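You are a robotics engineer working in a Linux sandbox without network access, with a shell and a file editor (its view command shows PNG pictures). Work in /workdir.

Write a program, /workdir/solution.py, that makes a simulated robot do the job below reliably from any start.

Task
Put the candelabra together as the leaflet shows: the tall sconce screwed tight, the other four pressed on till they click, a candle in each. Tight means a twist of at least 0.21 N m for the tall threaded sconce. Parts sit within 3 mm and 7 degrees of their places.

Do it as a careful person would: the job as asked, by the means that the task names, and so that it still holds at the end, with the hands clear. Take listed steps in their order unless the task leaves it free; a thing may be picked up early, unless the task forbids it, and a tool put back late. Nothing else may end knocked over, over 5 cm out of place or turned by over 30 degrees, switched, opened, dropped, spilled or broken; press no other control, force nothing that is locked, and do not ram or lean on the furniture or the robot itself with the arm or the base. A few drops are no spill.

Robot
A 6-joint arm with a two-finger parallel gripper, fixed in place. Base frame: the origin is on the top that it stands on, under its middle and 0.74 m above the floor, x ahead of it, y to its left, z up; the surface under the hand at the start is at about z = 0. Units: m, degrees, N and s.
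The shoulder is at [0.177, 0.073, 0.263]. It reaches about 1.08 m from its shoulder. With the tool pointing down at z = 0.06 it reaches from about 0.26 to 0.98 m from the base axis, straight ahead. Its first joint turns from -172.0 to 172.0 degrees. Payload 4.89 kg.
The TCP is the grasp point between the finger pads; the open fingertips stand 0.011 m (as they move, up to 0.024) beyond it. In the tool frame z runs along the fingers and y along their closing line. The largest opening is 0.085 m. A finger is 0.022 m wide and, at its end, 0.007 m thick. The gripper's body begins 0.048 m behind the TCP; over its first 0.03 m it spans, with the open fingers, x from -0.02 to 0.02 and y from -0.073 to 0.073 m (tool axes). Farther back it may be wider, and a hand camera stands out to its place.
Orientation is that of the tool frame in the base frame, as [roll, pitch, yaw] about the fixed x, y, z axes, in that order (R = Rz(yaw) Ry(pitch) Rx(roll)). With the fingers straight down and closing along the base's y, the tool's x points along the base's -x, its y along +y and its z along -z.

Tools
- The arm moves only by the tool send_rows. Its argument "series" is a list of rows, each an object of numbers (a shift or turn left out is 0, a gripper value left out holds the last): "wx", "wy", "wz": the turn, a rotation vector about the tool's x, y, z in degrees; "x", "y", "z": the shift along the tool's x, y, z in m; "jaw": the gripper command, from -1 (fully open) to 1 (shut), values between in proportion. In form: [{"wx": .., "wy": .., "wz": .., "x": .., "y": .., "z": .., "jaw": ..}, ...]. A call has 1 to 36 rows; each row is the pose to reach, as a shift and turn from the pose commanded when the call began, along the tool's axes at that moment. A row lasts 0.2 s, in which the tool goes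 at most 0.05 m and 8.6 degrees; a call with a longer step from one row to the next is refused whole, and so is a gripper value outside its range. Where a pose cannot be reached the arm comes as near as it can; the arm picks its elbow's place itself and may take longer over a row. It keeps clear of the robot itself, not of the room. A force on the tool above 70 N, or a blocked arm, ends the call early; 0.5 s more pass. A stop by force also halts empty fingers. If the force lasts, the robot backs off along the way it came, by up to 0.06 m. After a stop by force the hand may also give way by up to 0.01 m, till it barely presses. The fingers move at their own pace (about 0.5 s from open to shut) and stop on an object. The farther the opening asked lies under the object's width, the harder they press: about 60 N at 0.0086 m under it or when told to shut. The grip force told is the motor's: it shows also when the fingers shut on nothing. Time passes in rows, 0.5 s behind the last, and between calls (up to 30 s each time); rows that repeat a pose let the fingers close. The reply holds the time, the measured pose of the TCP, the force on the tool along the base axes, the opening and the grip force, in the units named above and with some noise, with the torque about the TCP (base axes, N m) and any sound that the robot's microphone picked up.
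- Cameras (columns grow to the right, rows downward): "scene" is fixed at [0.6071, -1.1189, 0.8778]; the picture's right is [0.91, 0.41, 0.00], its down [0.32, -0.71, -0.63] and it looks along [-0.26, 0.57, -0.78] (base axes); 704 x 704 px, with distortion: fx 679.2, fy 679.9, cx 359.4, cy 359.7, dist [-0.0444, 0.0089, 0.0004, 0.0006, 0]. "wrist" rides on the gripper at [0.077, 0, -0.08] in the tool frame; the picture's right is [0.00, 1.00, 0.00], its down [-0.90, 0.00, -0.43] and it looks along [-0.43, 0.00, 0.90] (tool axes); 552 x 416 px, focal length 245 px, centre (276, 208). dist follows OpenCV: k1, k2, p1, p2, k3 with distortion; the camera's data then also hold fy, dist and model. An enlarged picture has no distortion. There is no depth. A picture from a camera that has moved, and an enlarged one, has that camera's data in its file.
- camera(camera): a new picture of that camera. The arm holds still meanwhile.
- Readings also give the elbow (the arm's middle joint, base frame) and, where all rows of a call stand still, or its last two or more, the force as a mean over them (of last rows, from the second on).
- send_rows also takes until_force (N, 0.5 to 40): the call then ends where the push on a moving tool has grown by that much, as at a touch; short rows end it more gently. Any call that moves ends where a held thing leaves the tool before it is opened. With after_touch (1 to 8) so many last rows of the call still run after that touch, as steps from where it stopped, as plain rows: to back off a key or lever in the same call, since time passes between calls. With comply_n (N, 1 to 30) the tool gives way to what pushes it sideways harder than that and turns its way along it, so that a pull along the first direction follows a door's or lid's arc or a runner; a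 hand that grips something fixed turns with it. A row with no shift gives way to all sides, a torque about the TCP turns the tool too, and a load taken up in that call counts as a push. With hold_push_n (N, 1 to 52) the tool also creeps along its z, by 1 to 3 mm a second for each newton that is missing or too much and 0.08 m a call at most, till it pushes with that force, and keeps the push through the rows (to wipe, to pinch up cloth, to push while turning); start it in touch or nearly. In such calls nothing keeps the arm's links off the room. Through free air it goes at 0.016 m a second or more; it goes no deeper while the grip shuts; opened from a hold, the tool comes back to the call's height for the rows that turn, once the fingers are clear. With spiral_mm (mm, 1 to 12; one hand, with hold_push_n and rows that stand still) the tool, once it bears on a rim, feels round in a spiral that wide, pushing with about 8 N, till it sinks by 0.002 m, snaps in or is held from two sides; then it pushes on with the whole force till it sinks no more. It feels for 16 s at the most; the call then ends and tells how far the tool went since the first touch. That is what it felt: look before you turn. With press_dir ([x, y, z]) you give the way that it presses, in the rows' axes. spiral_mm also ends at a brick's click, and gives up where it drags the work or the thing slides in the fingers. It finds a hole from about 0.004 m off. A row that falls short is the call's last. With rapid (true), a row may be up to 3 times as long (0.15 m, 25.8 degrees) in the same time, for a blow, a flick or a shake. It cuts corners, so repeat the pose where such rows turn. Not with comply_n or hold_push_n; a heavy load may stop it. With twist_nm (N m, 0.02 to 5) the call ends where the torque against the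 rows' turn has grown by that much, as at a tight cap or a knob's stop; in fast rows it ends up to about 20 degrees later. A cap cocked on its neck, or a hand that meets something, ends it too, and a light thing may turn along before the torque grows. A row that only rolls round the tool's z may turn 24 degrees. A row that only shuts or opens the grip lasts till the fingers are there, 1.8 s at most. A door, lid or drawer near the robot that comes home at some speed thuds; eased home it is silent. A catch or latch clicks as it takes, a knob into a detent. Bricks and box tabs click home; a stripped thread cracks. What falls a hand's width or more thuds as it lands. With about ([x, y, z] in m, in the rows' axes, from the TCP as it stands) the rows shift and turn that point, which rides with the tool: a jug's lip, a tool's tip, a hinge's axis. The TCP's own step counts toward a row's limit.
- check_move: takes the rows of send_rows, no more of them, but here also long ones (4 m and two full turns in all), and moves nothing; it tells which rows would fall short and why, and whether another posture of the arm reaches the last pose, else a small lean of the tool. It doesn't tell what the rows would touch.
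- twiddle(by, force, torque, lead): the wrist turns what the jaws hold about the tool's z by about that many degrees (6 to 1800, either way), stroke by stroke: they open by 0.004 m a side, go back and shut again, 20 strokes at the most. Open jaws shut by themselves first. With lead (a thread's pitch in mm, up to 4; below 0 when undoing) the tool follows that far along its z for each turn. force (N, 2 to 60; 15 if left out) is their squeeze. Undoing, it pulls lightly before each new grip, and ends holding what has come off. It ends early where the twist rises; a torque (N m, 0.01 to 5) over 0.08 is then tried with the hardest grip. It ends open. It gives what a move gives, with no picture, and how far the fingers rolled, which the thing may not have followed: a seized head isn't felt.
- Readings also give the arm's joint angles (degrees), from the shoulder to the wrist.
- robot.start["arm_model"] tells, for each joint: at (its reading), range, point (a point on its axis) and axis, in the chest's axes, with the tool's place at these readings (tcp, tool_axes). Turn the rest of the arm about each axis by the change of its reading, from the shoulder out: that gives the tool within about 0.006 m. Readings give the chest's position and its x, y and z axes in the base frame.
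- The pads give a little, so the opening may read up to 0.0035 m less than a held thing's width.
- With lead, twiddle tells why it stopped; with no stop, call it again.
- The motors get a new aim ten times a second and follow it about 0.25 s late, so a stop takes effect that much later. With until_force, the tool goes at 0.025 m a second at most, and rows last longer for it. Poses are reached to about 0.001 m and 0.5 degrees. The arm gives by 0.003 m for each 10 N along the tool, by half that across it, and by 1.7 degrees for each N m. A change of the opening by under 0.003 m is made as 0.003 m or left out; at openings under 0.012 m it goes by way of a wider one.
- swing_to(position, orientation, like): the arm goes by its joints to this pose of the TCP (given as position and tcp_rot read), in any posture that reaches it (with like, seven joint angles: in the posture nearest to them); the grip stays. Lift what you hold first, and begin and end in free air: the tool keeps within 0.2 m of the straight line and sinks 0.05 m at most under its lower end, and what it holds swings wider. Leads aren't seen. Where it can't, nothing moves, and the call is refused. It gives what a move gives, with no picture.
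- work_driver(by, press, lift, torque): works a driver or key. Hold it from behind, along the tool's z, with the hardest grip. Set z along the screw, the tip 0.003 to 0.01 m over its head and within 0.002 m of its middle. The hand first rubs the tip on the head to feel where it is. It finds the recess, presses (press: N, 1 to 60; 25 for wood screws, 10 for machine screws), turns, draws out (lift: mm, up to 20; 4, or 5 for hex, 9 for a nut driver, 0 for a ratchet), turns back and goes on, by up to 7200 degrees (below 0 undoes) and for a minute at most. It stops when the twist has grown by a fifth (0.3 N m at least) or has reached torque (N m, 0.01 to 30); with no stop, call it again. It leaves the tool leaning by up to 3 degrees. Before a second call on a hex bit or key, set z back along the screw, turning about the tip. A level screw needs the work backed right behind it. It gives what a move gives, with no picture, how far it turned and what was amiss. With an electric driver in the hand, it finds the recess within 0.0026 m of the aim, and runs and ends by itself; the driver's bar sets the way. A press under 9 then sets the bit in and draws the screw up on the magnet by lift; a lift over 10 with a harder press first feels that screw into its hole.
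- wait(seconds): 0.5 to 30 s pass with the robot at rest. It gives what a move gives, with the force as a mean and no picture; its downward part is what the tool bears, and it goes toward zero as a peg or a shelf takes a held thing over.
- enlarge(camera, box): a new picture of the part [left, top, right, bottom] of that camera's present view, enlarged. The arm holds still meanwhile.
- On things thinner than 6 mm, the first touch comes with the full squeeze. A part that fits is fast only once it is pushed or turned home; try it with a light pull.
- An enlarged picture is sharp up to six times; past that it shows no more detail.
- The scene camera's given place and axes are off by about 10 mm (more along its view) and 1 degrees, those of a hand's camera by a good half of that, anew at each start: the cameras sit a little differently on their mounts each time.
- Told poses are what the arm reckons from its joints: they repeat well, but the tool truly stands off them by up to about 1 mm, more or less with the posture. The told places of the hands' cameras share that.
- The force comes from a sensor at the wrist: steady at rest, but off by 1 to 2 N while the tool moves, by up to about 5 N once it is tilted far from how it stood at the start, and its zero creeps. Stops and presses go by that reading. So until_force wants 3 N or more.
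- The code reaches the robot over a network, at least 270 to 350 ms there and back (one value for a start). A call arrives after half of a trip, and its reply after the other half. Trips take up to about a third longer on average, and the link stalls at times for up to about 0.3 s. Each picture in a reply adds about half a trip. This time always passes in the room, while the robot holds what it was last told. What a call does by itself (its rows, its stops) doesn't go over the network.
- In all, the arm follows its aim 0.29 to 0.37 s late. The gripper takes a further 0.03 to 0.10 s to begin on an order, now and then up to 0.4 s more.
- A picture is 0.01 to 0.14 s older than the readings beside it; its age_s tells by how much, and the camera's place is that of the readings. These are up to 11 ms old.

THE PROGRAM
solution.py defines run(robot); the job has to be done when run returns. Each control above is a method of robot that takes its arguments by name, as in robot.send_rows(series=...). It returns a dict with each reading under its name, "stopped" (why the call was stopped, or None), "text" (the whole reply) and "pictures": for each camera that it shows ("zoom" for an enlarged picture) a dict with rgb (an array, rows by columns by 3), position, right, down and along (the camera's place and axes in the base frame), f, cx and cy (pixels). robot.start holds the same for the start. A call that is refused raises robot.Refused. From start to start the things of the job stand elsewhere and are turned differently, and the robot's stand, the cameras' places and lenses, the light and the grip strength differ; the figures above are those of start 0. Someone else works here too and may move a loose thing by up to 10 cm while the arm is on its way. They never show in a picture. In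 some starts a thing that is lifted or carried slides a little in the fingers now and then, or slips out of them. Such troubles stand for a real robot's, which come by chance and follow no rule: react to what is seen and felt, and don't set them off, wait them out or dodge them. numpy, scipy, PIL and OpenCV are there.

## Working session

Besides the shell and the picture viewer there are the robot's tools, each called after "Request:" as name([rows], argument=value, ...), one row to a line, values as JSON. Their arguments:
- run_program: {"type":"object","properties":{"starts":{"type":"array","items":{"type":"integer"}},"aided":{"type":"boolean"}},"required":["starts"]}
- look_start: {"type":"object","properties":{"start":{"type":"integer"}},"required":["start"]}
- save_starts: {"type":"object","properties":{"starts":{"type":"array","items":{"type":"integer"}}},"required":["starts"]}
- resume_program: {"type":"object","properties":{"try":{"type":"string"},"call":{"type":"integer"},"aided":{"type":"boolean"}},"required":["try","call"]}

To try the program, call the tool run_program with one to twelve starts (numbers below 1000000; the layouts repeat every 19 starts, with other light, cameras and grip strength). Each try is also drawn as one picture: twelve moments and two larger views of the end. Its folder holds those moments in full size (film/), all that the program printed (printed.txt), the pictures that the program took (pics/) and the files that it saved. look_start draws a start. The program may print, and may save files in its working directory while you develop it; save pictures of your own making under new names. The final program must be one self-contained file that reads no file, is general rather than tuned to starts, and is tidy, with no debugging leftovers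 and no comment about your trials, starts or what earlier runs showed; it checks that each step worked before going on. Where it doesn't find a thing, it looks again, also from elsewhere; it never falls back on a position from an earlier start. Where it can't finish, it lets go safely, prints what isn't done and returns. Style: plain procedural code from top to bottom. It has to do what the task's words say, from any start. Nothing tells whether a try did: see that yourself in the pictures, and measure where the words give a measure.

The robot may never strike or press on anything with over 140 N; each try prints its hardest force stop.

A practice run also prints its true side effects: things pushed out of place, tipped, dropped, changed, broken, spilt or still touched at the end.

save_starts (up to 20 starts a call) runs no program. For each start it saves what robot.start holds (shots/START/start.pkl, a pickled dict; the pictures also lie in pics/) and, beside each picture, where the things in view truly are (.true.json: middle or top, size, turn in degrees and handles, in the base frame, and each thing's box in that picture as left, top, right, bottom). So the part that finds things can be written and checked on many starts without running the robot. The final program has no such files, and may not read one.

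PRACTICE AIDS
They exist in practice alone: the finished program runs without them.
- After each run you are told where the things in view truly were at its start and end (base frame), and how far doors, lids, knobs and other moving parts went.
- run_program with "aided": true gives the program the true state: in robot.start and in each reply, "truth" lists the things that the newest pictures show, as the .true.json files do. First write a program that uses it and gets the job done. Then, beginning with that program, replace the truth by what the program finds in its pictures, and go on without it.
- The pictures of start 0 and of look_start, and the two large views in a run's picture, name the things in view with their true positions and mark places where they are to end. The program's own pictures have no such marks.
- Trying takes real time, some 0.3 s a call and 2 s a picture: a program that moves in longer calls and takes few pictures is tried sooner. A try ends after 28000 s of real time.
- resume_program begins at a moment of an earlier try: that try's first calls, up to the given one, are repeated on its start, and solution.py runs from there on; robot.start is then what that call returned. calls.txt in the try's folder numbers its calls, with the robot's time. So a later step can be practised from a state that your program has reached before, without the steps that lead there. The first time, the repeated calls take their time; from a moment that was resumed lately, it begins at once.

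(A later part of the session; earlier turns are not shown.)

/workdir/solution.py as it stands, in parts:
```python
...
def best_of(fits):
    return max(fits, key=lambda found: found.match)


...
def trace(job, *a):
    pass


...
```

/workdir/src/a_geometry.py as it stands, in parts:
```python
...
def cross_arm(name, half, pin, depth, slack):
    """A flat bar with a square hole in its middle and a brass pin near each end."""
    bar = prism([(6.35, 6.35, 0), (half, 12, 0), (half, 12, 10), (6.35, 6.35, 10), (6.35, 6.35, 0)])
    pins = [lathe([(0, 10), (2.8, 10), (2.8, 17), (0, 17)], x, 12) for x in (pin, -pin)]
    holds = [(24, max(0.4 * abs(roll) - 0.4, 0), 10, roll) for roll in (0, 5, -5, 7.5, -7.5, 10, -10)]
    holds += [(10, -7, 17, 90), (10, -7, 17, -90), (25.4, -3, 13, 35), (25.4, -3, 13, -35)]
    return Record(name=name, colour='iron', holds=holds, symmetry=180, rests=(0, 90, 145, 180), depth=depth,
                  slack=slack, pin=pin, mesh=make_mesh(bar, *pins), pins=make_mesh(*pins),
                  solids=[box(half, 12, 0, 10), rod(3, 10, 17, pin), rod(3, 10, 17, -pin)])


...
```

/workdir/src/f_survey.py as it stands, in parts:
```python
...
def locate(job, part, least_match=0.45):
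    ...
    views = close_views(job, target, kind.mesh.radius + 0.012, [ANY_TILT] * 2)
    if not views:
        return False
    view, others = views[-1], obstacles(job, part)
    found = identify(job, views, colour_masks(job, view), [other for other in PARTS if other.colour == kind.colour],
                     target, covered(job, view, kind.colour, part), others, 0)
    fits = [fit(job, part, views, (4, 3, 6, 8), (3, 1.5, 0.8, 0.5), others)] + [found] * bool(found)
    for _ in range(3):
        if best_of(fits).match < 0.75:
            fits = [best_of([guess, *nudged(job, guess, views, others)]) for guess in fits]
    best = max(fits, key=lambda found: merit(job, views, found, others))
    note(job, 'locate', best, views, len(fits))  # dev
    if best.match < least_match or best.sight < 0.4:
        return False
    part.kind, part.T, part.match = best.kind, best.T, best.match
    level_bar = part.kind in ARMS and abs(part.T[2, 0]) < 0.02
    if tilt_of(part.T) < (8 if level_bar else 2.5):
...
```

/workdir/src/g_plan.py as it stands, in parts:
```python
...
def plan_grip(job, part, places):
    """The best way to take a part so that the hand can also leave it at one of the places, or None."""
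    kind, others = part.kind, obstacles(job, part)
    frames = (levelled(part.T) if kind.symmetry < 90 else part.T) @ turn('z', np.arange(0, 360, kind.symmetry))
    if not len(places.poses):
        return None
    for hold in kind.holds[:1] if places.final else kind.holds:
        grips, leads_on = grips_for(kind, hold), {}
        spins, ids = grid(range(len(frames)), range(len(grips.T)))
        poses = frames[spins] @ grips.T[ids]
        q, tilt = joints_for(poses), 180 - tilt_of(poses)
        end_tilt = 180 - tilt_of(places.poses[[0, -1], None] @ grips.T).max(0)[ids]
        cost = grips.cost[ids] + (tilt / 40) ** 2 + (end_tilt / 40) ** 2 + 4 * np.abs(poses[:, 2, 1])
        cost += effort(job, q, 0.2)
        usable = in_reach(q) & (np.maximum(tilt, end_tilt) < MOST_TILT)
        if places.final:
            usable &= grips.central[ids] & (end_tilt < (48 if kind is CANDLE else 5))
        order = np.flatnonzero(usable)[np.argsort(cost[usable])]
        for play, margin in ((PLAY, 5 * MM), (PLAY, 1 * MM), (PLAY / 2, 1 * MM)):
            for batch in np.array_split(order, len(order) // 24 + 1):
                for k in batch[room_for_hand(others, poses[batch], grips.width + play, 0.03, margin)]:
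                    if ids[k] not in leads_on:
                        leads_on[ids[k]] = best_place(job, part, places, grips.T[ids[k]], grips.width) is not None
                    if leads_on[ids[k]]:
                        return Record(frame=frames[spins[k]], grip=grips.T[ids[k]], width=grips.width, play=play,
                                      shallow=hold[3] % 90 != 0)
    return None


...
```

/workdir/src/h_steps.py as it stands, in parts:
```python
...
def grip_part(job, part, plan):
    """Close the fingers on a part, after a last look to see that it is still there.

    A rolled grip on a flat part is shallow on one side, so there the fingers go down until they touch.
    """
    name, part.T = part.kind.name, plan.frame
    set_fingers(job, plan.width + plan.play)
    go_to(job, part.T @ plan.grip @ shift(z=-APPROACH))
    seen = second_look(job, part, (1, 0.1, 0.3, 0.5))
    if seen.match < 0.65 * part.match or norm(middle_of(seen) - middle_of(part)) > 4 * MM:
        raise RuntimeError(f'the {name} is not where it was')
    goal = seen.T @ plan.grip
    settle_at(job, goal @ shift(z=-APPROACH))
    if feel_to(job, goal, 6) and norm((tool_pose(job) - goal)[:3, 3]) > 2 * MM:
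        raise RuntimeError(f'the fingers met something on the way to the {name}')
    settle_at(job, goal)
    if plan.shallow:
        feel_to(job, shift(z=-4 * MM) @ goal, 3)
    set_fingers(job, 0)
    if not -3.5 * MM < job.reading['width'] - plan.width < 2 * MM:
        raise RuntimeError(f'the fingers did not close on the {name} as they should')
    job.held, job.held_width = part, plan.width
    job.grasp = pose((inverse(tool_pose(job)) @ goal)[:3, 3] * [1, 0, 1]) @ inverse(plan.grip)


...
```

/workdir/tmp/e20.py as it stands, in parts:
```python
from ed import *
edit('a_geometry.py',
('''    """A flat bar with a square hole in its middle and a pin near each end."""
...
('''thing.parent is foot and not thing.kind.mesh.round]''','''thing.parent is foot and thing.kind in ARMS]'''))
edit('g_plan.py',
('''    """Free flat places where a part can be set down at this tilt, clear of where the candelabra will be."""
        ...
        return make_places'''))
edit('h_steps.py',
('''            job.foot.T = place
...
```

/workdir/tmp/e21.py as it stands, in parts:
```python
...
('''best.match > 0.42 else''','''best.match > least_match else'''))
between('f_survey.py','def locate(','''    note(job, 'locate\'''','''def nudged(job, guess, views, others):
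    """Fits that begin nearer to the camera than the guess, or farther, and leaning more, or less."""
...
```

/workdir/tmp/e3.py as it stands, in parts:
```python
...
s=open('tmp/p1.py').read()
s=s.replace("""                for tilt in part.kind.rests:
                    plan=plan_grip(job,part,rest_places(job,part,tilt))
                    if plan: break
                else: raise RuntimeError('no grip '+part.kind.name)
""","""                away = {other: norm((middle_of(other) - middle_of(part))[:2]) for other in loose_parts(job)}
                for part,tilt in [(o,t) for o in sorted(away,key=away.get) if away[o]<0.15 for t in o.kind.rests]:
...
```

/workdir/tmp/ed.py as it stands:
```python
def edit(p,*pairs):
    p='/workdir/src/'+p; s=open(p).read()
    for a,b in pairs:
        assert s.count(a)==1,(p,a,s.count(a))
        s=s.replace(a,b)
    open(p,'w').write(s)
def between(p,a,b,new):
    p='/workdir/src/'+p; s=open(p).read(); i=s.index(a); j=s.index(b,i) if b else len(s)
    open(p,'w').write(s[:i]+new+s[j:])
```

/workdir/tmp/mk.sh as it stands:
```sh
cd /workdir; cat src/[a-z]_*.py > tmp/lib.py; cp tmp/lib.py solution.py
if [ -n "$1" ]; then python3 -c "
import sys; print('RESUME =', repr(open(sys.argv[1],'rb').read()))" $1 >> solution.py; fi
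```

```bash
cd /workdir; r=$(ls runs | tail -1); grep "^# " runs/$r/trace.txt | cut -c1-170
```

```text
# 0 [206] 562s locate short arm at [ 201.8 -302.6   27.8] tilt 9.0 yaw -3.8 m0.05 s1.00 1 err [-190.2  109.4   14.8] ttilt 177 tyaw 11.0
# 1 [212] 599s locate short arm at [ 392.5 -411.2   12.8] tilt 176.2 yaw 10.7 m0.78 s1.00 2 err [ 0.5  0.8 -0.2] ttilt 177 tyaw 11.0
# 2 [212] 599s rested short arm at [ 392.5 -411.3   13.3] tilt 176.2 yaw 10.7 m0.00 s0.00 -0.4 err [0.5 0.7 0.3] ttilt 177 tyaw 11.0
# 3 [216] 636s second short arm at [ 391.9 -411.4   13.3] tilt 176.3 yaw -169.4 m0.79 s1.00 [-0.6 -0.1 -0. ] err [-0.1  0.6  0.3] ttilt 177 tyaw 11.0
# 4 [232] 678s locate short arm at [ 541.3 -118.7    7.7] tilt 143.2 yaw 164.6 m0.85 s1.00 2 err [ 0.3  0.3 -0.3] ttilt 145 tyaw -15.0
# 5 [232] 678s rested short arm at [ 541.3 -118.6    8.6] tilt 143.2 yaw 164.6 m0.00 s0.00 -0.9 err [0.3 0.4 0.6] ttilt 145 tyaw -15.0
# 6 [235] 693s second short arm at [ 541.  -118.5    8.5] tilt 143.2 yaw 164.6 m0.83 s0.93 [-0.3  0.1 -0. ] err [0.  0.5 0.5] ttilt 145 tyaw -15.0
# 7 [248] 728s locate short arm at [ 543.1 -115.5    8.2] tilt 142.9 yaw 148.9 m0.80 s1.00 2 err [1.1 0.5 0.2] ttilt 145 tyaw -31.0
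# 8 [248] 728s rested short arm at [ 543.1 -115.5    8.6] tilt 142.9 yaw 148.9 m0.00 s0.00 -0.4 err [1.1 0.5 0.6] ttilt 145 tyaw -31.0
# 9 [251] 741s second short arm at [ 542.7 -115.7    8.6] tilt 142.9 yaw 148.9 m0.78 s0.93 [-0.4 -0.2 -0. ] err [0.7 0.3 0.6] ttilt 145 tyaw -31.0
# 10 [265] 777s locate short arm at [ 541.9 -117.9    7.5] tilt 143.1 yaw 149.5 m0.80 s1.00 2 err [ 0.9  1.1 -0.5] ttilt 145 tyaw -31.0
# 11 [265] 777s rested short arm at [ 541.9 -117.9    8.6] tilt 143.1 yaw 149.5 m0.00 s0.00 -1.1 err [0.9 1.1 0.6] ttilt 145 tyaw -31.0
# 12 [268] 792s second short arm at [ 541.5 -118.     8.6] tilt 143.1 yaw 149.4 m0.78 s0.93 [-0.4 -0.1 -0. ] err [0.5 1.  0.6] ttilt 145 tyaw -31.0
# 13 [282] 828s locate short arm at [ 541.4 -118.9    7.8] tilt 143.1 yaw 150.0 m0.81 s1.00 2 err [ 0.4  1.1 -0.2] ttilt 145 tyaw -30.0
# 14 [282] 828s rested short arm at [ 541.4 -118.9    8.6] tilt 143.1 yaw 150.0 m0.00 s0.00 -0.8 err [0.4 1.1 0.6] ttilt 145 tyaw -30.0
# 15 [285] 843s second short arm at [ 541.1 -118.6    8.6] tilt 143.1 yaw 150.0 m0.77 s0.93 [-0.3  0.3 -0. ] err [0.1 1.4 0.6] ttilt 145 tyaw -30.0
# 16 [299] 880s locate short arm at [ 542.3 -115.6    8. ] tilt 143.0 yaw 146.8 m0.79 s1.00 2 err [1.3 0.4 0. ] ttilt 145 tyaw -33.0
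# 17 [299] 880s rested short arm at [ 542.3 -115.6    8.6] tilt 143.0 yaw 146.8 m0.00 s0.00 -0.6 err [1.3 0.4 0.6] ttilt 145 tyaw -33.0
# 18 [302] 893s second short arm at [ 541.7 -115.6    8.6] tilt 143.0 yaw 146.8 m0.77 s0.93 [-0.6 -0.  -0. ] err [0.7 0.4 0.6] ttilt 145 tyaw -33.0
# 19 [316] 929s locate short arm at [ 543.1 -114.1    7.6] tilt 143.2 yaw 149.7 m0.80 s1.00 2 err [ 1.1  0.9 -0.4] ttilt 145 tyaw -30.0
# 20 [316] 929s rested short arm at [ 543.2 -114.1    8.5] tilt 143.2 yaw 149.7 m0.00 s0.00 -0.9 err [1.2 0.9 0.5] ttilt 145 tyaw -30.0
# 21 [319] 945s second short arm at [ 542.8 -113.8    8.5] tilt 143.1 yaw 149.7 m0.81 s0.93 [-0.4  0.3 -0. ] err [0.8 1.2 0.5] ttilt 145 tyaw -30.0
# 22 [332] 979s locate short arm at [ 542.  -117.9    8. ] tilt 143.2 yaw 150.5 m0.81 s1.00 2 err [ 1.   0.1 -0. ] ttilt 145 tyaw -30.0
# 23 [332] 979s rested short arm at [ 542.  -117.9    8.5] tilt 143.2 yaw 150.5 m0.00 s0.00 -0.6 err [1.  0.1 0.5] ttilt 145 tyaw -30.0
# 24 [335] 993s second short arm at [ 541.7 -117.7    8.5] tilt 143.1 yaw 150.5 m0.78 s0.94 [-0.3  0.2 -0. ] err [0.7 0.3 0.5] ttilt 145 tyaw -30.0
# 25 [348] 1028s locate short arm at [ 543.9 -115.9    8.3] tilt 143.0 yaw 148.6 m0.81 s1.00 2 err [0.9 1.1 0.3] ttilt 145 tyaw -31.0
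# 26 [348] 1028s rested short arm at [ 543.9 -115.9    8.7] tilt 143.0 yaw 148.6 m0.00 s0.00 -0.3 err [0.9 1.1 0.7] ttilt 145 tyaw -31.0
# 27 [351] 1041s second short arm at [ 543.5 -115.8    8.7] tilt 142.9 yaw 148.6 m0.79 s0.93 [-0.4  0.1 -0. ] err [0.5 1.2 0.7] ttilt 145 tyaw -31.0
# 28 [365] 1078s locate short arm at [ 542.8 -115.9    8.1] tilt 143.0 yaw 148.9 m0.81 s1.00 2 err [0.8 1.1 0.1] ttilt 145 tyaw -31.0
# 29 [365] 1078s rested short arm at [ 542.8 -115.9    8.6] tilt 143.0 yaw 148.9 m0.00 s0.00 -0.5 err [0.8 1.1 0.6] ttilt 145 tyaw -31.0
# 30 [368] 1092s second short arm at [ 542.3 -116.     8.6] tilt 143.0 yaw 148.9 m0.78 s0.93 [-0.5 -0.1 -0. ] err [0.3 1.  0.6] ttilt 145 tyaw -31.0
# 31 [391] 1155s foot foot at [ 499.6 -499.3   59.6] tilt 0.0 yaw -104.7 m0.74 s0.55 [1.  3.2 4.3] err [ 0.6  0.7 -0.4] ttilt 0 tyaw 75.0
# 32 [398] 1174s locate short arm at [ 503.3 -500.7  107.1] tilt 5.4 yaw -15.7 m0.12 s0.97 1 err [ -38.7 -382.7   99.1] ttilt 145 tyaw -30.0
# 33 [405] 1215s locate short arm at [ 540.7 -119.8    6.1] tilt 164.0 yaw -30.0 m0.53 s1.00 2 err [-1.3 -1.8 -1.9] ttilt 145 tyaw -30.0
# 34 [405] 1215s rested short arm at [ 540.5 -120.2    9.2] tilt 164.0 yaw -29.8 m0.00 s0.00 -3.1 err [-1.5 -2.2  1.2] ttilt 145 tyaw -30.0
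# 35 [408] 1229s second short arm at [ 540.4 -120.6    9.2] tilt 164.1 yaw -30.1 m0.50 s0.90 [-0.2 -0.4  0. ] err [-1.6 -2.6  1.2] ttilt 145 tyaw -30.0
# 36 [424] 1276s locate short arm at [ 559.7 -139.6    7.6] tilt 141.8 yaw -121.9 m0.84 s1.00 2 err [ 0.7  0.4 -0.4] ttilt 145 tyaw -122.0
# 37 [424] 1276s rested short arm at [ 559.6 -139.6    8.7] tilt 141.8 yaw -121.9 m0.00 s0.00 -1.0 err [0.6 0.4 0.7] ttilt 145 tyaw -122.0
# 38 [427] 1291s second short arm at [ 559.6 -139.9    8.6] tilt 141.7 yaw -121.9 m0.80 s0.93 [-0.  -0.3 -0. ] err [0.6 0.1 0.6] ttilt 145 tyaw -122.0
# 39 [441] 1327s locate short arm at [ 559.2 -138.     7.8] tilt 141.7 yaw -120.1 m0.83 s1.00 2 err [ 0.2  1.  -0.2] ttilt 145 tyaw -120.0
# 40 [441] 1327s rested short arm at [ 559.2 -138.     8.8] tilt 141.7 yaw -120.1 m0.00 s0.00 -1.0 err [0.2 1.  0.8] ttilt 145 tyaw -120.0
# 41 [445] 1345s second short arm at [ 559.2 -138.5    8.8] tilt 141.6 yaw -120.0 m0.79 s0.94 [-0.  -0.5 -0. ] err [0.2 0.5 0.8] ttilt 145 tyaw -120.0
# 42 [460] 1383s locate short arm at [ 555.3 -137.1    8. ] tilt 141.7 yaw -118.2 m0.84 s0.98 2 err [ 0.3  0.9 -0. ] ttilt 145 tyaw -118.0
# 43 [460] 1383s rested short arm at [ 555.3 -137.1    8.8] tilt 141.7 yaw -118.2 m0.00 s0.00 -0.8 err [0.3 0.9 0.8] ttilt 145 tyaw -118.0
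# 44 [464] 1400s second short arm at [ 555.1 -137.4    8.8] tilt 141.7 yaw -118.2 m0.78 s0.94 [-0.2 -0.3 -0. ] err [0.1 0.6 0.8] ttilt 145 tyaw -118.0
# 45 [477] 1435s locate short arm at [ 558.9 -139.3    7.6] tilt 141.7 yaw -120.0 m0.85 s0.99 2 err [ 0.9  0.7 -0.4] ttilt 145 tyaw -120.0
# 46 [477] 1435s rested short arm at [ 558.9 -139.3    8.7] tilt 141.7 yaw -120.0 m0.00 s0.00 -1.1 err [0.9 0.7 0.7] ttilt 145 tyaw -120.0
# 47 [481] 1451s second short arm at [ 558.9 -139.4    8.7] tilt 141.7 yaw -120.0 m0.80 s0.93 [-0.  -0.1 -0. ] err [0.9 0.6 0.7] ttilt 145 tyaw -120.0
# 48 [494] 1486s locate short arm at [ 557.9 -138.6    8.2] tilt 141.5 yaw -120.5 m0.82 s0.98 2 err [0.9 0.4 0.2] ttilt 145 tyaw -121.0
# 49 [494] 1486s rested short arm at [ 557.9 -138.6    8.8] tilt 141.5 yaw -120.5 m0.00 s0.00 -0.7 err [0.9 0.4 0.8] ttilt 145 tyaw -121.0
# 50 [498] 1503s second short arm at [ 557.4 -138.9    8.8] tilt 141.5 yaw -120.5 m0.78 s0.94 [-0.5 -0.3 -0. ] err [0.4 0.1 0.8] ttilt 145 tyaw -121.0
# 51 [512] 1539s locate short arm at [ 558.5 -138.4    8.8] tilt 177.8 yaw 60.6 m0.86 s1.00 2 err [ 2.5 -0.4  0.8] ttilt 145 tyaw -119.0
# 52 [512] 1539s rested short arm at [ 558.5 -138.4    9.3] tilt 177.8 yaw 60.6 m0.00 s0.00 -0.5 err [ 2.5 -0.4  1.3] ttilt 145 tyaw -119.0
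# 53 [515] 1548s second short arm at [ 558.1 -138.     9.3] tilt 177.8 yaw 60.6 m0.62 s0.86 [-0.4  0.4 -0. ] err [2.1 0.  1.3] ttilt 145 tyaw -119.0
# 54 [532] 1591s foot foot at [ 499.6 -499.3   59.6] tilt 0.0 yaw -104.7 m0.70 s0.52 [1.  3.2 4.3] err [ 0.6  0.7 -0.4] ttilt 0 tyaw 75.0
# 55 [538] 1610s locate short arm at [ 493.  -494.9  126.7] tilt 43.1 yaw -15.9 m0.14 s0.91 1 err [ -64.  -356.9  114.7] ttilt 90 tyaw -120.0
# 56 [544] 1646s locate short arm at [ 557.3 -137.8   11.4] tilt 90.2 yaw -119.6 m0.81 s1.00 2 err [ 0.3  0.2 -0.6] ttilt 90 tyaw -120.0
# 57 [544] 1646s rested short arm at [ 557.3 -137.8   12. ] tilt 90.2 yaw -119.6 m0.00 s0.00 -0.6 err [0.3 0.2 0. ] ttilt 90 tyaw -120.0
# 58 [547] 1656s second short arm at [ 557.3 -137.9   12. ] tilt 90.2 yaw -119.6 m0.84 s0.94 [-0.  -0.1  0. ] err [0.3 0.1 0. ] ttilt 90 tyaw -120.0
# 59 [559] 1689s locate short arm at [564.2 -84.7   8.7] tilt 0.1 yaw 43.7 m0.85 s1.00 2 err [ 1.2  0.3 -0.3] ttilt 0 tyaw -136.0
# 60 [559] 1689s rested short arm at [564.3 -84.6   8.5] tilt 0.0 yaw 43.7 m0.00 s0.00 0.2 err [ 1.3  0.4 -0.5] ttilt 0 tyaw -136.0
# 61 [562] 1697s second short arm at [564.  -84.7   8.5] tilt 0.0 yaw -136.3 m0.74 s0.94 [-0.3 -0.1  0. ] err [ 1.   0.3 -0.5] ttilt 0 tyaw -136.0
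# 62 [569] 1714s second foot at [ 499.6 -499.3   59.6] tilt 0.0 yaw -104.7 m0.93 s0.29 [-0.  -0.1  0.1] err [ 0.6  0.7 -0.4] ttilt 0 tyaw 75.0
# 63 [570] 1714s grasp short arm at [ 499.6 -499.4  188.5] tilt 0.2 yaw 165.4 m0.70 s0.96 0.70 0.71 [ 0.5 -0.2  0.6] err [1.6 0.6 0.5] ttilt 0 tyaw 165.0
# 64 [574] 1726s lower short arm at [ 499.5 -499.7  107.1] tilt 0.2 yaw 165.4 m0.00 s0.00 [0.4 1.  0.2]
# 65 [577] 1732s second short arm at [ 499.4 -499.1  105.7] tilt 0.5 yaw 165.4 m0.73 s0.90 [-0.1  0.6 -0.4] err [ 1.4  0.9 -1.3] ttilt 0 tyaw 165.0
# 66 [577] 1732s seated short arm at [ 499.4 -499.1  105.7] tilt 0.5 yaw 165.4 m0.00 s0.00 [ 0.3 -0.4  0.5]
```

```bash
cd /workdir; sed -n '/^# 6 /,/^# 7 /p;/^# 53 /,/^# 54 /p;/^# 58 /,/^# 59 /p' runs/049_start77/trace.txt | cut -c1-170 | grep -v "^ *5[2-3][0-9] " | head -42
```

```text
# 6 [235] 693s second short arm at [ 541.  -118.5    8.5] tilt 143.2 yaw 164.6 m0.83 s0.93 [-0.3  0.1 -0. ] err [0.  0.5 0.5] ttilt 145 tyaw -15.0
 236  697.5 send n17 {'until_force': 6}  -> p[ 540.4 -121.1   29.9] r[178.3   0.1 164.5] f[-0.5 -0.3  0.2] t[0.04, -0.07, 0.01] w31.9 g0  
 237  698.7 send n1 {'until_force': 3}  -> p[ 540.3 -121.2   26. ] r[178.3   0.1 164.5] f[ 0.1 -0.5  0.1] t[0.08, 0.0, 0.03] w31.9 g0  
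 238  700.1 send n1  jaw1.00 -> p[ 540.2 -121.2   25.9] r[178.3   0.1 164.5] f[ 0.1 -0.5  0.9] t[0.12, 0.26, -0.01] w25.2 g44  
 239  704.4 send n17 {'until_force': 9}  -> p[ 539.9 -120.9  100.5] r[178.3   0.1 164.5] f[ 0.  -0.6 -1.6] t[0.08, -0.01, -0.02] w25.2 g44  
 240  707.4 send n8   -> p[ 533.9 -130.8   66.1] r[142.    0.3 150. ] f[-0.5  0.  -0.9] t[-0.02, -0.03, -0.03] w25.2 g44  
 241  710.4 send n11 {'until_force': 4}  -> p[ 534.  -130.4   29.9] r[142.    0.2 150. ] f[-0.2  0.   1.7] t[0.06, 0.05, 0.02] w25.2 g44  stopped in row 11: the force on 
 242  711.8 send n1  jaw0.21 -> p[ 534.1 -130.5   30.3] r[142.    0.2 149.9] f[0.2 0.1 2.3] t[0.03, 0.02, 0.01] w33.6 g0  
 243  716.1 send n17 {'until_force': 10}  -> p[ 510.4 -170.5   88.7] r[142.    0.3 149.9] f[ 0.4 -0.6 -0.3] t[0.12, 0.06, 0.06] w33.6 g0  
 244  719.0 send n9   -> p[ 539.9 -120.1  210.8] r[179.9   0.  179.9] f[-0.1 -0.6 -0.9] t[0.08, -0.01, -0.01] w33.6 g0  
 246  723.5 send n15   -> p[ 540.4 -119.8  210.5] r[-179.9    0.    89.9] f[ 0.1  0.1 -0.3] t[0.0, 0.02, 0.01] w33.6 g0  
 247  727.5 send n15   -> p[ 540.4 -119.8  211. ] r[-179.9    0.2    0. ] f[-0.2  0.1 -0.1] t[-0.01, -0.02, 0.01] w33.6 g0  
# 7 [248] 728s locate short arm at [ 543.1 -115.5    8.2] tilt 142.9 yaw 148.9 m0.80 s1.00 2 err [1.1 0.5 0.2] ttilt 145 tyaw -31.0
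# 53 [515] 1548s second short arm at [ 558.1 -138.     9.3] tilt 177.8 yaw 60.6 m0.62 s0.86 [-0.4  0.4 -0. ] err [2.1 0.  1.3] ttilt 145 tyaw -119.0
 516 1550.3 send n3   -> p[ 561.  -125.9  108.9] r[177.9   7.1  60.2] f[ 0.2 -0.5  0. ] t[0.1, -0.01, 0.0] w33.6 g0  
 517 1554.7 send n17 {'until_force': 6}  -> p[ 559.3 -135.4   34.1] r[177.9   7.1  60.2] f[ 0.1  0.2 -0.6] t[-0.04, -0.02, 0.01] w33.6 g0  
 518 1556.1 send n1  jaw1.00 -> p[ 561.  -136.1   39.7] r[177.5   7.   60.2] f[ 1.6 -0.3  8.3] t[-0.02, -0.03, -0.01] w10.0 g44  
 519 1557.9 send n1  jaw0.58 -> p[ 560.7 -135.9   39.7] r[177.6   7.   60.2] f[ 0.1  0.1 -0.4] t[-0.03, -0.04, -0.02] w17.5 g0  
# 54 [532] 1591s foot foot at [ 499.6 -499.3   59.6] tilt 0.0 yaw -104.7 m0.70 s0.52 [1.  3.2 4.3] err [ 0.6  0.7 -0.4] ttilt 0 tyaw 75.0
# 58 [547] 1656s second short arm at [ 557.3 -137.9   12. ] tilt 90.2 yaw -119.6 m0.84 s0.94 [-0.  -0.1  0. ] err [0.3 0.1 0. ] ttilt 90 tyaw -120.0
 548 1660.5 send n17 {'until_force': 6}  -> p[ 558.  -143.6   29.9] r[-180.    14.9 -119.5] f[-0.2 -0.7 -0.2] t[0.12, -0.08, 0.02] w17.5 g0  
 549 1661.8 send n1  jaw1.00 -> p[ 557.9 -143.7   30.1] r[-179.9   14.9 -119.5] f[-0.  -0.6 -0. ] t[0.03, 0.02, 0.01] w10.0 g44  
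 550 1666.2 send n17 {'until_force': 9}  -> p[ 558.  -143.8  105.4] r[-179.9   14.9 -119.5] f[-0.1 -0.3 -2.3] t[0.08, -0.06, 0.0] w10.0 g44  
 551 1669.0 send n8   -> p[566.7 -93.5  67.8] r[ 140.9   11.6 -144.4] f[ 0.2 -0.2 -1.8] t[0.18, 0.01, 0.04] w10.0 g44  
 552 1672.2 send n10 {'until_force': 4}  -> p[566.5 -92.9  26.8] r[ 140.8   11.6 -144.4] f[ 0.3 -0.1  1.8] t[0.1, 0.0, 0.05] w10.0 g43  stopped in row 10: the force on th
 553 1673.5 send n1  jaw0.58 -> p[566.6 -93.   27.4] r[ 140.8   11.6 -144.4] f[0.2 0.5 2.4] t[0.12, 0.0, 0.06] w18.4 g0  
 554 1677.9 send n17 {'until_force': 10}  -> p[ 584.5 -138.1   84.9] r[ 140.9   11.6 -144.4] f[ 0.   0.7 -0.5] t[0.07, 0.0, 0.06] w18.4 g0  
 555 1680.6 send n8   -> p[558.6 -79.8 212.9] r[-179.7    0.3 -139.9] f[-0.1 -0.3 -0.5] t[0.07, -0.06, 0.0] w18.4 g0  
 557 1685.1 send n15   -> p[559.2 -79.4 213.3] r[179.9   0.2 129.8] f[ 0.1  0.3 -0.4] t[-0.04, -0.02, 0.0] w18.4 g0  
 558 1689.0 send n15   -> p[559.9 -79.2 213. ] r[179.8  -0.2  40. ] f[ 0.6 -0.4 -0.3] t[0.06, 0.06, 0.01] w18.4 g0  
# 59 [559] 1689s locate short arm at [564.2 -84.7   8.7] tilt 0.1 yaw 43.7 m0.85 s1.00 2 err [ 1.2  0.3 -0.3] ttilt 0 tyaw -136.0
```

```bash
cd /workdir; cat > tmp/e25.py <<'E'
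from ed import *
edit('a_geometry.py',
('''    """A flat bar with a square hole in its middle and a brass pin near each end."""
''','''    """A flat bar with a square hole in its middle and a brass pin near each end.

    Its last holds are for a bar on its side, and for one on an edge and its pins, which a shallow squeeze
    across the corners rolls onto its side.
    """
'''),
('(25.4, -3, 13, 35), (25.4, -3, 13, -35)','(25.4, 2, 8, 35), (25.4, 2, 8, -35)'))
edit('g_plan.py',('shallow=hold[3] % 90 != 0)','shallow=0 < abs(hold[3]) < 20)'))
edit('f_survey.py',('        if best_of(fits).match < 0.75:','        if 0.2 < best_of(fits).match < 0.75:'))
edit('h_steps.py',('    A rolled grip on a flat part','    A slightly rolled grip on a flat part'))
E
cd tmp; python3 e25.py; cd ..; sh tmp/mk.sh runs/046_start77/check3.pkl; echo "STOP_AFTER = 4" >> solution.py
cat > tmp/ls.sh <<'E'
# compact view of the locate notes of a run
for r in "$@"; do echo "== $r"; grep -E "^# .*(locate|seated)|^## DROP" /workdir/runs/$r/trace.txt | sed -E 's/ +/ /g; s/ s[01]\.[0-9]+ [0-9]+ err/ err/; s/tyaw.*//' | cut -c3-130; done
E
```

```text
(no output)
```

Request:
resume_program(try="046_start77", call=217, aided=true)

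```text
start 77: the program ran to its end; ended at 895 s after 98 calls; force stops 0; side effects: none; picture: runs/050_start77/film.png
truly, at the start (base frame, m): iron candelabra foot middle [0.433, -0.553, 0.068], turned 102.0 degrees; long cross arm middle [0.196, -0.853, 0.018], turned -108.0 degrees; short red candle middle [0.38, -0.335, 0.068], turned 90.0 degrees; short red candle middle [0.38, -0.275, 0.068], turned 90.0 degrees; short cross arm middle [0.2, -0.303, 0.018], turned -4.0 degrees; short red candle middle [0.38, -0.215, 0.068], turned 90.0 degrees; short red candle middle [0.315, -0.305, 0.068], turned 90.0 degrees; oak spacer bead middle [0.3, -0.75, 0.025], turned 90.0 degrees; short red candle middle [0.315, -0.245, 0.068], turned 90.0 degrees; drip sconce middle [0.309, -0.893, 0.026], turned 24.0 degrees; drip sconce middle [0.531, -0.773, 0.017], turned -59.0 degrees; drip sconce middle [0.443, -0.781, 0.017], turned 7.0 degrees; drip sconce middle [0.373, -0.743, 0.026], turned 124.0 degrees; tall threaded sconce middle [0.283, -0.657, 0.024], turned 109.0 degrees; blue felt board middle [0.295, -0.55, 0.018], turned 90.0 degrees
truly, at the end (base frame, m): iron candelabra foot middle [0.499, -0.5, 0.06], turned 75.0 degrees; long cross arm middle [0.498, -0.5, 0.065], turned -105.0 degrees; short red candle middle [0.38, -0.335, 0.068], turned 90.0 degrees; short red candle middle [0.38, -0.275, 0.068], turned 90.0 degrees; short cross arm middle [0.499, -0.5, 0.107], turned 165.0 degrees; short red candle middle [0.38, -0.215, 0.068], turned 90.0 degrees; short red candle middle [0.315, -0.305, 0.068], turned 90.0 degrees; oak spacer bead middle [0.499, -0.5, 0.082], turned 113.0 degrees; short red candle middle [0.315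, -0.245, 0.068], turned 90.0 degrees; drip sconce middle [0.309, -0.893, 0.026], turned 24.0 degrees; drip sconce middle [0.531, -0.773, 0.017], turned -59.0 degrees; drip sconce middle [0.443, -0.781, 0.017], turned 7.0 degrees; drip sconce middle [0.373, -0.743, 0.026], turned 124.0 degrees; tall threaded sconce middle [0.285, -0.656, 0.024], turned 22.0 degrees; blue felt board middle [0.295, -0.55, 0.018], turned 90.0 degrees
Trying again: the fingers did not close on the short arm as they should.
Giving up: stop here.
Not fitted: tall sconce, drip sconce, drip sconce, drip sconce, drip sconce, candle, candle, candle, candle, candle.
time 895 calls 298 cpu 114 None
```

```bash
cd /workdir; sh tmp/ls.sh $(ls runs | tail -1); sh tmp/mk.sh runs/046_start80/check3.pkl; echo "STOP_AFTER = 4" >> solution.py
```

```text
== 050_start77
0 [206] 562s locate short arm at [ 199.8 -304.4 16.4] tilt 1.8 yaw -3.8 m0.03 err [-192.2 107.6 3.4] ttilt 177 
1 [212] 600s locate short arm at [ 392.4 -411.3 13.5] tilt 175.4 yaw 10.7 m0.74 err [0.4 0.7 0.5] ttilt 177 
4 [230] 677s locate short arm at [ 541.5 -119.3 7.2] tilt 143.3 yaw 165.3 m0.85 err [ 0.5 0.7 -0.8] ttilt 145 
8 [257] 760s locate short arm at [ 500.7 -500. 105.8] tilt 1.2 yaw -15.1 m0.10 err [ -40.3 -374. 93.8] ttilt 90 
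9 [264] 800s locate short arm at [ 542.3 -126.1 11.6] tilt 90.2 yaw 166.7 m0.70 err [ 1.3 -0.1 -0.4] ttilt 90 
12 [279] 844s locate short arm at [ 537.2 -125.1 7.9] tilt 2.0 yaw 149.8 m0.79 err [ 0.2 0.9 -1.1] ttilt 0 
19 [297] 891s seated short arm at [ 499.8 -499.5 106. ] tilt 0.4 yaw -14.6 m0.00 s0.00 [ 0.4 -0.2 0.4]
```

Request:
resume_program(try="046_start80", call=169, aided=true)

```text
start 80: the program ran to its end; ended at 652 s after 59 calls; force stops 0; side effects: none; picture: runs/051_start80/film.png
truly, at the start (base frame, m): iron candelabra foot middle [0.306, -0.462, 0.069], turned -99.0 degrees; long cross arm middle [0.215, -0.72, 0.018], turned 90.0 degrees; short red candle middle [0.38, -0.285, 0.068], turned 90.0 degrees; short red candle middle [0.38, -0.225, 0.068], turned 90.0 degrees; short cross arm middle [0.22, -0.265, 0.018], turned 90.0 degrees; short red candle middle [0.38, -0.165, 0.068], turned 90.0 degrees; short red candle middle [0.315, -0.255, 0.068], turned 90.0 degrees; oak spacer bead middle [0.502, -0.715, 0.016], turned 154.0 degrees; short red candle middle [0.315, -0.195, 0.068], turned 90.0 degrees; drip sconce middle [0.301, -0.816, 0.026], turned 99.0 degrees; drip sconce middle [0.401, -0.826, 0.026], turned -140.0 degrees; drip sconce middle [0.38, -0.745, 0.026], turned 90.0 degrees; drip sconce middle [0.363, -0.595, 0.026], turned -59.0 degrees; tall threaded sconce middle [0.474, -0.379, 0.015], turned 8.0 degrees; candelabra leaflet middle [0.017, -0.494, 0.133], turned 88.0 degrees; blue felt board middle [0.295, -0.5, 0.018], turned 90.0 degrees
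truly, at the end (base frame, m): iron candelabra foot middle [0.306, -0.462, 0.069], turned -99.0 degrees; long cross arm middle [0.306, -0.462, 0.074], turned 171.0 degrees; short red candle middle [0.38, -0.285, 0.068], turned 90.0 degrees; short red candle middle [0.38, -0.225, 0.068], turned 90.0 degrees; short cross arm middle [0.306, -0.462, 0.116], turned 81.0 degrees; short red candle middle [0.38, -0.165, 0.068], turned 90.0 degrees; short red candle middle [0.315, -0.255, 0.068], turned 90.0 degrees; oak spacer bead middle [0.306, -0.461, 0.091], turned 158.0 degrees; short red candle middle [0.315, -0.195, 0.068], turned 90.0 degrees; drip sconce middle [0.301, -0.816, 0.026], turned 98.0 degrees; drip sconce middle [0.401, -0.826, 0.026], turned -140.0 degrees; drip sconce middle [0.38, -0.745, 0.026], turned 90.0 degrees; drip sconce middle [0.363, -0.595, 0.026], turned -59.0 degrees; tall threaded sconce middle [0.474, -0.379, 0.015], turned 8.0 degrees; blue felt board middle [0.295, -0.5, 0.018], turned 90.0 degrees; candelabra leaflet middle [0.017, -0.494, 0.133], turned 88.0 degrees
Giving up: stop here.
Not fitted: tall sconce, drip sconce, drip sconce, drip sconce, drip sconce, candle, candle, candle, candle, candle.
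time 652 calls 211 cpu 84 None
```

```bash
cd /workdir; sh tmp/ls.sh $(ls runs | tail -1); sh tmp/mk.sh runs/046_start82/check1.pkl; echo "STOP_AFTER = 2" >> solution.py
```

```text
== 051_start80
0 [158] 447s locate short arm at [ 220.1 -264.4 18.5] tilt 5.1 yaw -90.6 m0.01 err [-236.9 -48.4 6.5] ttilt 90 
1 [175] 538s locate short arm at [ 456.6 -215.1 13.2] tilt 90.6 yaw -87.9 m0.75 err [-0.4 0.9 1.2] ttilt 90 
4 [192] 603s locate short arm at [ 545.3 -175.6 9.7] tilt 0.4 yaw 123.3 m0.69 err [-0.7 0.4 0.7] ttilt 0 
11 [210] 649s seated short arm at [ 306.1 -461.9 115.7] tilt 0.6 yaw -98.9 m0.00 s0.00 [ 0.9 -0.9 0.5]
```

Request:
resume_program(try="046_start82", call=87, aided=true)

```text
start 82: the program ran to its end; ended at 3382 s after 679 calls; force stops 0; side effects: none; picture: runs/052_start82/film.png
truly, at the start (base frame, m): iron candelabra foot middle [0.376, -0.522, 0.069], turned -71.0 degrees; long cross arm middle [0.215, -0.77, 0.018], turned 90.0 degrees; short red candle middle [0.38, -0.335, 0.068], turned 90.0 degrees; short red candle middle [0.38, -0.275, 0.068], turned 90.0 degrees; short cross arm middle [0.22, -0.315, 0.018], turned 90.0 degrees; short red candle middle [0.38, -0.215, 0.068], turned 90.0 degrees; short red candle middle [0.315, -0.305, 0.068], turned 90.0 degrees; oak spacer bead middle [0.3, -0.75, 0.025], turned 90.0 degrees; short red candle middle [0.315, -0.245, 0.068], turned 90.0 degrees; drip sconce middle [0.32, -0.88, 0.026], turned -129.0 degrees; drip sconce middle [0.488, -0.883, 0.017], turned 38.0 degrees; drip sconce middle [0.38, -0.795, 0.026], turned 90.0 degrees; drip sconce middle [0.431, -0.667, 0.017], turned 151.0 degrees; tall threaded sconce middle [0.231, -0.182, 0.024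], turned 83.0 degrees; candelabra leaflet middle [0.037, -0.507, 0.133], turned 95.0 degrees; blue felt board middle [0.295, -0.55, 0.018], turned 90.0 degrees
truly, at the end (base frame, m): iron candelabra foot middle [0.5, -0.479, 0.06], turned -90.0 degrees; long cross arm middle [0.624, -0.437, 0.008], turned 108.0 degrees; short red candle middle [0.38, -0.335, 0.068], turned 90.0 degrees; short red candle middle [0.38, -0.275, 0.068], turned 90.0 degrees; short cross arm middle [0.22, -0.315, 0.018], turned 90.0 degrees; short red candle middle [0.38, -0.215, 0.068], turned 90.0 degrees; short red candle middle [0.315, -0.305, 0.068], turned 90.0 degrees; oak spacer bead middle [0.3, -0.75, 0.025], turned 90.0 degrees; short red candle middle [0.315, -0.245, 0.068], turned 90.0 degrees; drip sconce middle [0.32, -0.88, 0.026], turned -129.0 degrees; drip sconce middle [0.488, -0.883, 0.017], turned 38.0 degrees; drip sconce middle [0.38, -0.795, 0.026], turned 90.0 degrees; drip sconce middle [0.431, -0.667, 0.017], turned 151.0 degrees; tall threaded sconce middle [0.233, -0.182, 0.024], turned 3.0 degrees
Trying again: no long arm was found.
Trying again: no long arm was found.
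Trying again: no long arm was found.
Trying again: no long arm was found.
Trying again: the long arm cannot be gripped where it lies.
Trying again: the long arm cannot be gripped where it lies.
Trying again: the long arm cannot be gripped where it lies.
Trying again: the fingers did not close on the short arm as they should.
Giving up: too many mishaps.
Not fitted: long arm, bead, short arm, tall sconce, drip sconce, drip sconce, drip sconce, drip sconce, candle, candle, candle, candle, candle.
time 3382 calls 748 cpu 1771 None
```

```bash
cd /workdir; sh tmp/ls.sh $(ls runs | tail -1); sh tmp/mk.sh runs/046_start84/check3.pkl; echo "STOP_AFTER = 4" >> solution.py
```

```text
== 052_start82
0 [74] 221s locate long arm at [ 214.6 -768.7 18.2] tilt 1.0 yaw 90.0 m0.00 err [-409.4 -331.7 10.2] ttilt 145 
1 [81] 240s locate short arm at [ 219.1 -314.6 19.9] tilt 0.9 yaw 90.0 m0.82 err [-0.9 0.4 1.9] ttilt 0 
3 [95] 319s locate short arm at [ 633.6 -469.5 9. ] tilt 142.7 yaw -72.1 m0.74 err [ 413.6 -154.5 -9. ] ttilt 0 
5 [110] 404s locate short arm at [ 606. -416.4 41.1] tilt 81.2 yaw -72.2 m0.47 err [ 386. -101.4 23.1] ttilt 0 
7 [162] 614s locate long arm at [ 498.9 -479.9 65.7] tilt 1.6 yaw 1.4 m0.05 err [-125.1 -42.9 57.7] ttilt 145 
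8 [169] 656s locate short arm at [ 633.5 -469.3 10.4] tilt 142.3 yaw -72.2 m0.75 err [ 413.5 -154.3 -7.6] ttilt 0 
10 [174] 677s locate short arm at [ 219.3 -314.5 19.5] tilt 0.9 yaw 90.0 m0.81 err [-0.7 0.5 1.5] ttilt 0 
12 [195] 780s locate long arm at [ 816.7 -958.6 12.2] tilt 90.2 yaw -38.3 m0.31 err [ 192.7 -521.6 4.2] ttilt 145 
13 [202] 799s locate long arm at [ 824.6 -975.8 2.6] tilt 169.5 yaw 142.1 m0.25 err [ 200.6 -538.8 -5.4] ttilt 145 
15 [258] 993s locate long arm at [ 500.5 -479.4 63.2] tilt 1.6 yaw 0.9 m0.07 err [-123.5 -42.4 55.2] ttilt 145 
16 [265] 1041s locate short arm at [ 633.8 -469.5 8.8] tilt 142.9 yaw -72.2 m0.77 err [ 413.8 -154.5 -9.2] ttilt 0 
18 [270] 1062s locate short arm at [ 219.3 -314.6 19. ] tilt 0.6 yaw 90.1 m0.82 err [-0.7 0.4 1. ] ttilt 0 
20 [291] 1167s locate long arm at [ 813.9 -956.5 13.6] tilt 90.0 yaw -38.3 m0.31 err [ 189.9 -519.5 5.6] ttilt 145 
21 [302] 1198s locate short arm at [ 609. -407.9 13.8] tilt 86.9 yaw -71.3 m0.37 err [389. -92.9 -4.2] ttilt 0 
23 [350] 1401s locate long arm at [ 500.4 -480.1 64.5] tilt 1.8 yaw 1.9 m0.05 err [-123.6 -43.1 56.5] ttilt 145 
24 [356] 1439s locate short arm at [ 616.2 -402.7 -5.7] tilt 173.8 yaw 107.8 m0.60 err [396.2 -87.7 -23.7] ttilt 0 
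26 [361] 1459s locate short arm at [ 633.6 -469.4 10. ] tilt 142.6 yaw -72.0 m0.73 err [ 413.6 -154.4 -8. ] ttilt 0 
28 [366] 1482s locate short arm at [ 219.5 -315.1 19.4] tilt 1.2 yaw 90.1 m0.80 err [-0.5 -0.1 1.4] ttilt 0 
31 [432] 1742s locate long arm at [ 500.8 -479.2 65.1] tilt 1.4 yaw 1.2 m0.09 err [-123.2 -42.2 57.1] ttilt 145 
32 [439] 1789s locate short arm at [ 633.6 -469.2 10.3] tilt 142.8 yaw -72.1 m0.75 err [ 413.6 -154.2 -7.7] ttilt 0 
34 [444] 1812s locate short arm at [ 219.4 -314.4 19.8] tilt 0.9 yaw 90.1 m0.83 err [-0.6 0.6 1.8] ttilt 0 
36 [464] 1916s locate long arm at [ 942.8 -852.1 12.2] tilt 146.4 yaw 122.5 m0.33 err [ 318.8 -415.1 4.2] ttilt 145 
37 [479] 2008s locate short arm at [323.7 102.1 -4.5] tilt 105.1 yaw -0.1 m0.51 err [103.7 417.1 -22.5] ttilt 0 
38 [486] 2029s locate short arm at [246.5 110.2 6.5] tilt 95.7 yaw -179.8 m0.53 err [ 26.5 425.2 -11.5] ttilt 0 
39 [496] 2108s locate long arm at [202.7 141.9 13.4] tilt 145.1 yaw 0.1 m0.32 err [-421.3 578.9 5.4] ttilt 145 
40 [504] 2181s locate long arm at [221.3 147.7 10. ] tilt 166.3 yaw -0.1 m0.14 err [-402.7 584.7 2. ] ttilt 145 
41 [511] 2214s locate short arm at [360.7 110.8 12.2] tilt 176.5 yaw 0.7 m0.39 err [140.7 425.8 -5.8] ttilt 0 
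42 [517] 2250s locate short arm at [146. 132.6 26.8] tilt 139.6 yaw 0.6 m0.46 err [-74. 447.6 8.8] ttilt 0 
43 [525] 2286s locate long arm at [220.6 116. 1.7] tilt 174.4 yaw -0.0 m0.58 err [-403.4 553. -6.3] ttilt 145 
46 [554] 2387s locate long arm at [274.3 111.7 0.2] tilt 155.2 yaw 179.7 m0.44 err [-349.7 548.7 -7.8] ttilt 145 
47 [560] 2435s locate long arm at [249.2 113.4 -19.7] tilt 169.0 yaw 0.1 m0.34 err [-374.8 550.4 -27.7] ttilt 145 
48 [567] 2459s locate long arm at [ 499.4 -480.1 66.2] tilt 1.1 yaw 0.5 m0.06 err [-124.6 -43.1 58.2] ttilt 145 
49 [574] 2504s locate long arm at [93.8 83.1 4.7] tilt 141.3 yaw 0.4 m0.49 err [-530.2 520.1 -3.3] ttilt 145 
50 [580] 2541s locate long arm at [39.3 29.3 10.2] tilt 126.4 yaw -0.5 m0.77 err [-584.7 466.3 2.2] ttilt 145 
51 [588] 2577s locate long arm at [219.5 133.8 13.8] tilt 84.1 yaw 0.2 m0.54 err [-404.5 570.8 5.8] ttilt 145 
52 [596] 2640s locate long arm at [-24.8 46.1 12.2] tilt 134.2 yaw -1.6 m0.00 err [-648.8 483.1 4.2] ttilt 145 
53 [603] 2668s locate short arm at [88.2 79.3 6.8] tilt 67.0 yaw 15.0 m0.43 err [-131.8 394.3 -11.2] ttilt 0 
54 [610] 2720s locate short arm at [113.5 212.6 42. ] tilt 172.7 yaw 0.2 m0.31 err [-106.5 527.6 24. ] ttilt 0 
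55 [617] 2753s locate short arm at [ -4.7 134. 40.9] tilt 165.0 yaw -1.7 m0.46 err [-224.7 449. 22.9] ttilt 0 
56 [623] 2797s locate long arm at [105.4 33.3 16.8] tilt 125.1 yaw 1.7 m0.72 err [-518.6 470.3 8.8] ttilt 145 
57 [631] 2852s locate long arm at [20.7 74.8 12.2] tilt 133.4 yaw 1.4 m0.71 err [-603.3 511.8 4.2] ttilt 145 
58 [638] 2904s locate long arm at [14.4 -1.5 -6.5] tilt 152.8 yaw 3.9 m0.48 err [-609.6 435.5 -14.5] ttilt 145 
59 [645] 2947s locate long arm at [-27. 106.7 5.8] tilt 147.9 yaw 180.0 m0.42 err [-651. 543.7 -2.2] ttilt 145 
60 [651] 2979s locate long arm at [18.7 77.5 8.5] tilt 145.1 yaw -0.7 m0.53 err [-605.3 514.5 0.5] ttilt 145 
62 [656] 3002s locate long arm at [ 76.5 185.5 -9.6] tilt 128.8 yaw 0.3 m0.31 err [-547.5 622.5 -17.6] ttilt 145 
64 [686] 3109s locate short arm at [ 14. 142.3 27.5] tilt 144.7 yaw 10.8 m0.38 err [-206. 457.3 9.5] ttilt 0 
65 [693] 3139s locate long arm at [42.7 99.8 3.6] tilt 162.1 yaw -0.0 m0.50 err [-581.3 536.8 -4.4] ttilt 145 
68 [724] 3254s locate long arm at [27.2 49.1 6.3] tilt 138.6 yaw 0.5 m0.92 err [-596.8 486.1 -1.7] ttilt 145 
69 [730] 3290s locate long arm at [17.6 86. -0.2] tilt 150.9 yaw 0.2 m0.74 err [-606.4 523. -8.2] ttilt 145 
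71 [734] 3310s locate long arm at [ 7. -2.1 -0.5] tilt 155.3 yaw -1.3 m0.43 err [-617. 434.9 -8.5] ttilt 145 
72 [739] 3334s locate short arm at [148.6 118.6 3.5] tilt 160.9 yaw -177.9 m0.48 err [-71.4 433.6 -14.5] ttilt 0 
```

Request:
resume_program(try="046_start84", call=149, aided=true)

```text
start 84: the program ran to its end; ended at 940 s after 127 calls; force stops 0; side effects: none; picture: runs/053_start84/film.png
truly, at the start (base frame, m): iron candelabra foot middle [0.313, -0.535, 0.069], turned 7.0 degrees; long cross arm middle [0.191, -0.782, 0.018], turned -102.0 degrees; short red candle middle [0.38, -0.335, 0.068], turned 90.0 degrees; short red candle middle [0.38, -0.275, 0.068], turned 90.0 degrees; short cross arm middle [0.22, -0.315, 0.018], turned 90.0 degrees; short red candle middle [0.38, -0.215, 0.068], turned 90.0 degrees; short red candle middle [0.315, -0.305, 0.068], turned 90.0 degrees; oak spacer bead middle [0.312, -0.693, 0.025], turned -58.0 degrees; short red candle middle [0.315, -0.245, 0.068], turned 90.0 degrees; drip sconce middle [0.31, -0.872, 0.026], turned 114.0 degrees; drip sconce middle [0.311, -0.794, 0.026], turned -142.0 degrees; drip sconce middle [0.562, -0.805, 0.017], turned -48.0 degrees; drip sconce middle [0.389, -0.678, 0.026], turned 90.0 degrees; tall threaded sconce middle [0.411, -0.378, 0.024], turned 172.0 degrees; candelabra leaflet middle [0.02, -0.603, 0.133], turned 91.0 degrees; blue felt board middle [0.295, -0.55, 0.018], turned 90.0 degrees
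truly, at the end (base frame, m): iron candelabra foot middle [0.313, -0.535, 0.069], turned 7.0 degrees; long cross arm middle [0.313, -0.535, 0.074], turned -173.0 degrees; short red candle middle [0.38, -0.335, 0.068], turned 90.0 degrees; short red candle middle [0.38, -0.275, 0.068], turned 90.0 degrees; short cross arm middle [0.313, -0.535, 0.116], turned 97.0 degrees; short red candle middle [0.38, -0.215, 0.068], turned 90.0 degrees; short red candle middle [0.315, -0.305, 0.068], turned 90.0 degrees; oak spacer bead middle [0.313, -0.535, 0.091], turned -64.0 degrees; short red candle middle [0.315, -0.245, 0.068], turned 90.0 degrees; drip sconce middle [0.31, -0.872, 0.026], turned 114.0 degrees; drip sconce middle [0.311, -0.794, 0.026], turned -142.0 degrees; drip sconce middle [0.562, -0.805, 0.017], turned -48.0 degrees; drip sconce middle [0.389, -0.678, 0.026], turned 90.0 degrees; tall threaded sconce middle [0.411, -0.375, 0.023], turned 83.0 degrees; blue felt board middle [0.295, -0.55, 0.018], turned 90.0 degrees; candelabra leaflet middle [0.02, -0.603, 0.133], turned 91.0 degrees
Trying again: the fingers did not close on the short arm as they should.
Trying again: the short arm is not where it was.
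Trying again: the fingers did not close on the short arm as they should.
Giving up: stop here.
Not fitted: tall sconce, drip sconce, drip sconce, drip sconce, drip sconce, candle, candle, candle, candle, candle.
time 939 calls 260 cpu 322 None
```

```bash
cd /workdir; sh tmp/ls.sh $(ls runs | tail -1)
```

```text
== 053_start84
0 [138] 378s locate short arm at [ 219.7 -316.4 16.3] tilt 4.0 yaw -89.4 m0.01 err [-28.3 167.6 -30.7] ttilt 154 
1 [148] 451s locate short arm at [ 248.1 -488.6 39.7] tilt 158.7 yaw 58.0 m0.50 err [ 0.1 -4.6 -7.3] ttilt 154 
2 [155] 522s locate short arm at [ 247.7 -484.3 48. ] tilt 153.5 yaw 56.2 m0.83 err [-0.3 -0.3 1. ] ttilt 154 
6 [180] 615s locate short arm at [ 244.4 -483.4 45.5] tilt 156.6 yaw 53.0 m0.56 err [-1.6 -1.4 -2.5] ttilt 138 
10 [203] 697s locate short arm at [ 313.4 -535.4 114.6] tilt 0.8 yaw 96.7 m0.11 err [ 67.4 -53.4 66.6] ttilt 138 
11 [210] 739s locate short arm at [ 244.4 -483.5 45.7] tilt 156.4 yaw -127.0 m0.55 err [-1.6 -1.5 -2.3] ttilt 138 
15 [235] 841s locate short arm at [ 313.6 -536.9 116.1] tilt 1.3 yaw 97.6 m0.12 err [ 85.6 -65.9 98.1] ttilt 0 
16 [241] 878s locate short arm at [ 228.3 -471.6 18.9] tilt 1.1 yaw 43.5 m0.84 err [ 0.3 -0.6 0.9] ttilt 0 
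23 [259] 936s seated short arm at [ 313.1 -536.1 115.8] tilt 0.5 yaw -83.0 m0.00 s0.00 [ 0.3 -0.8 0.5]
```

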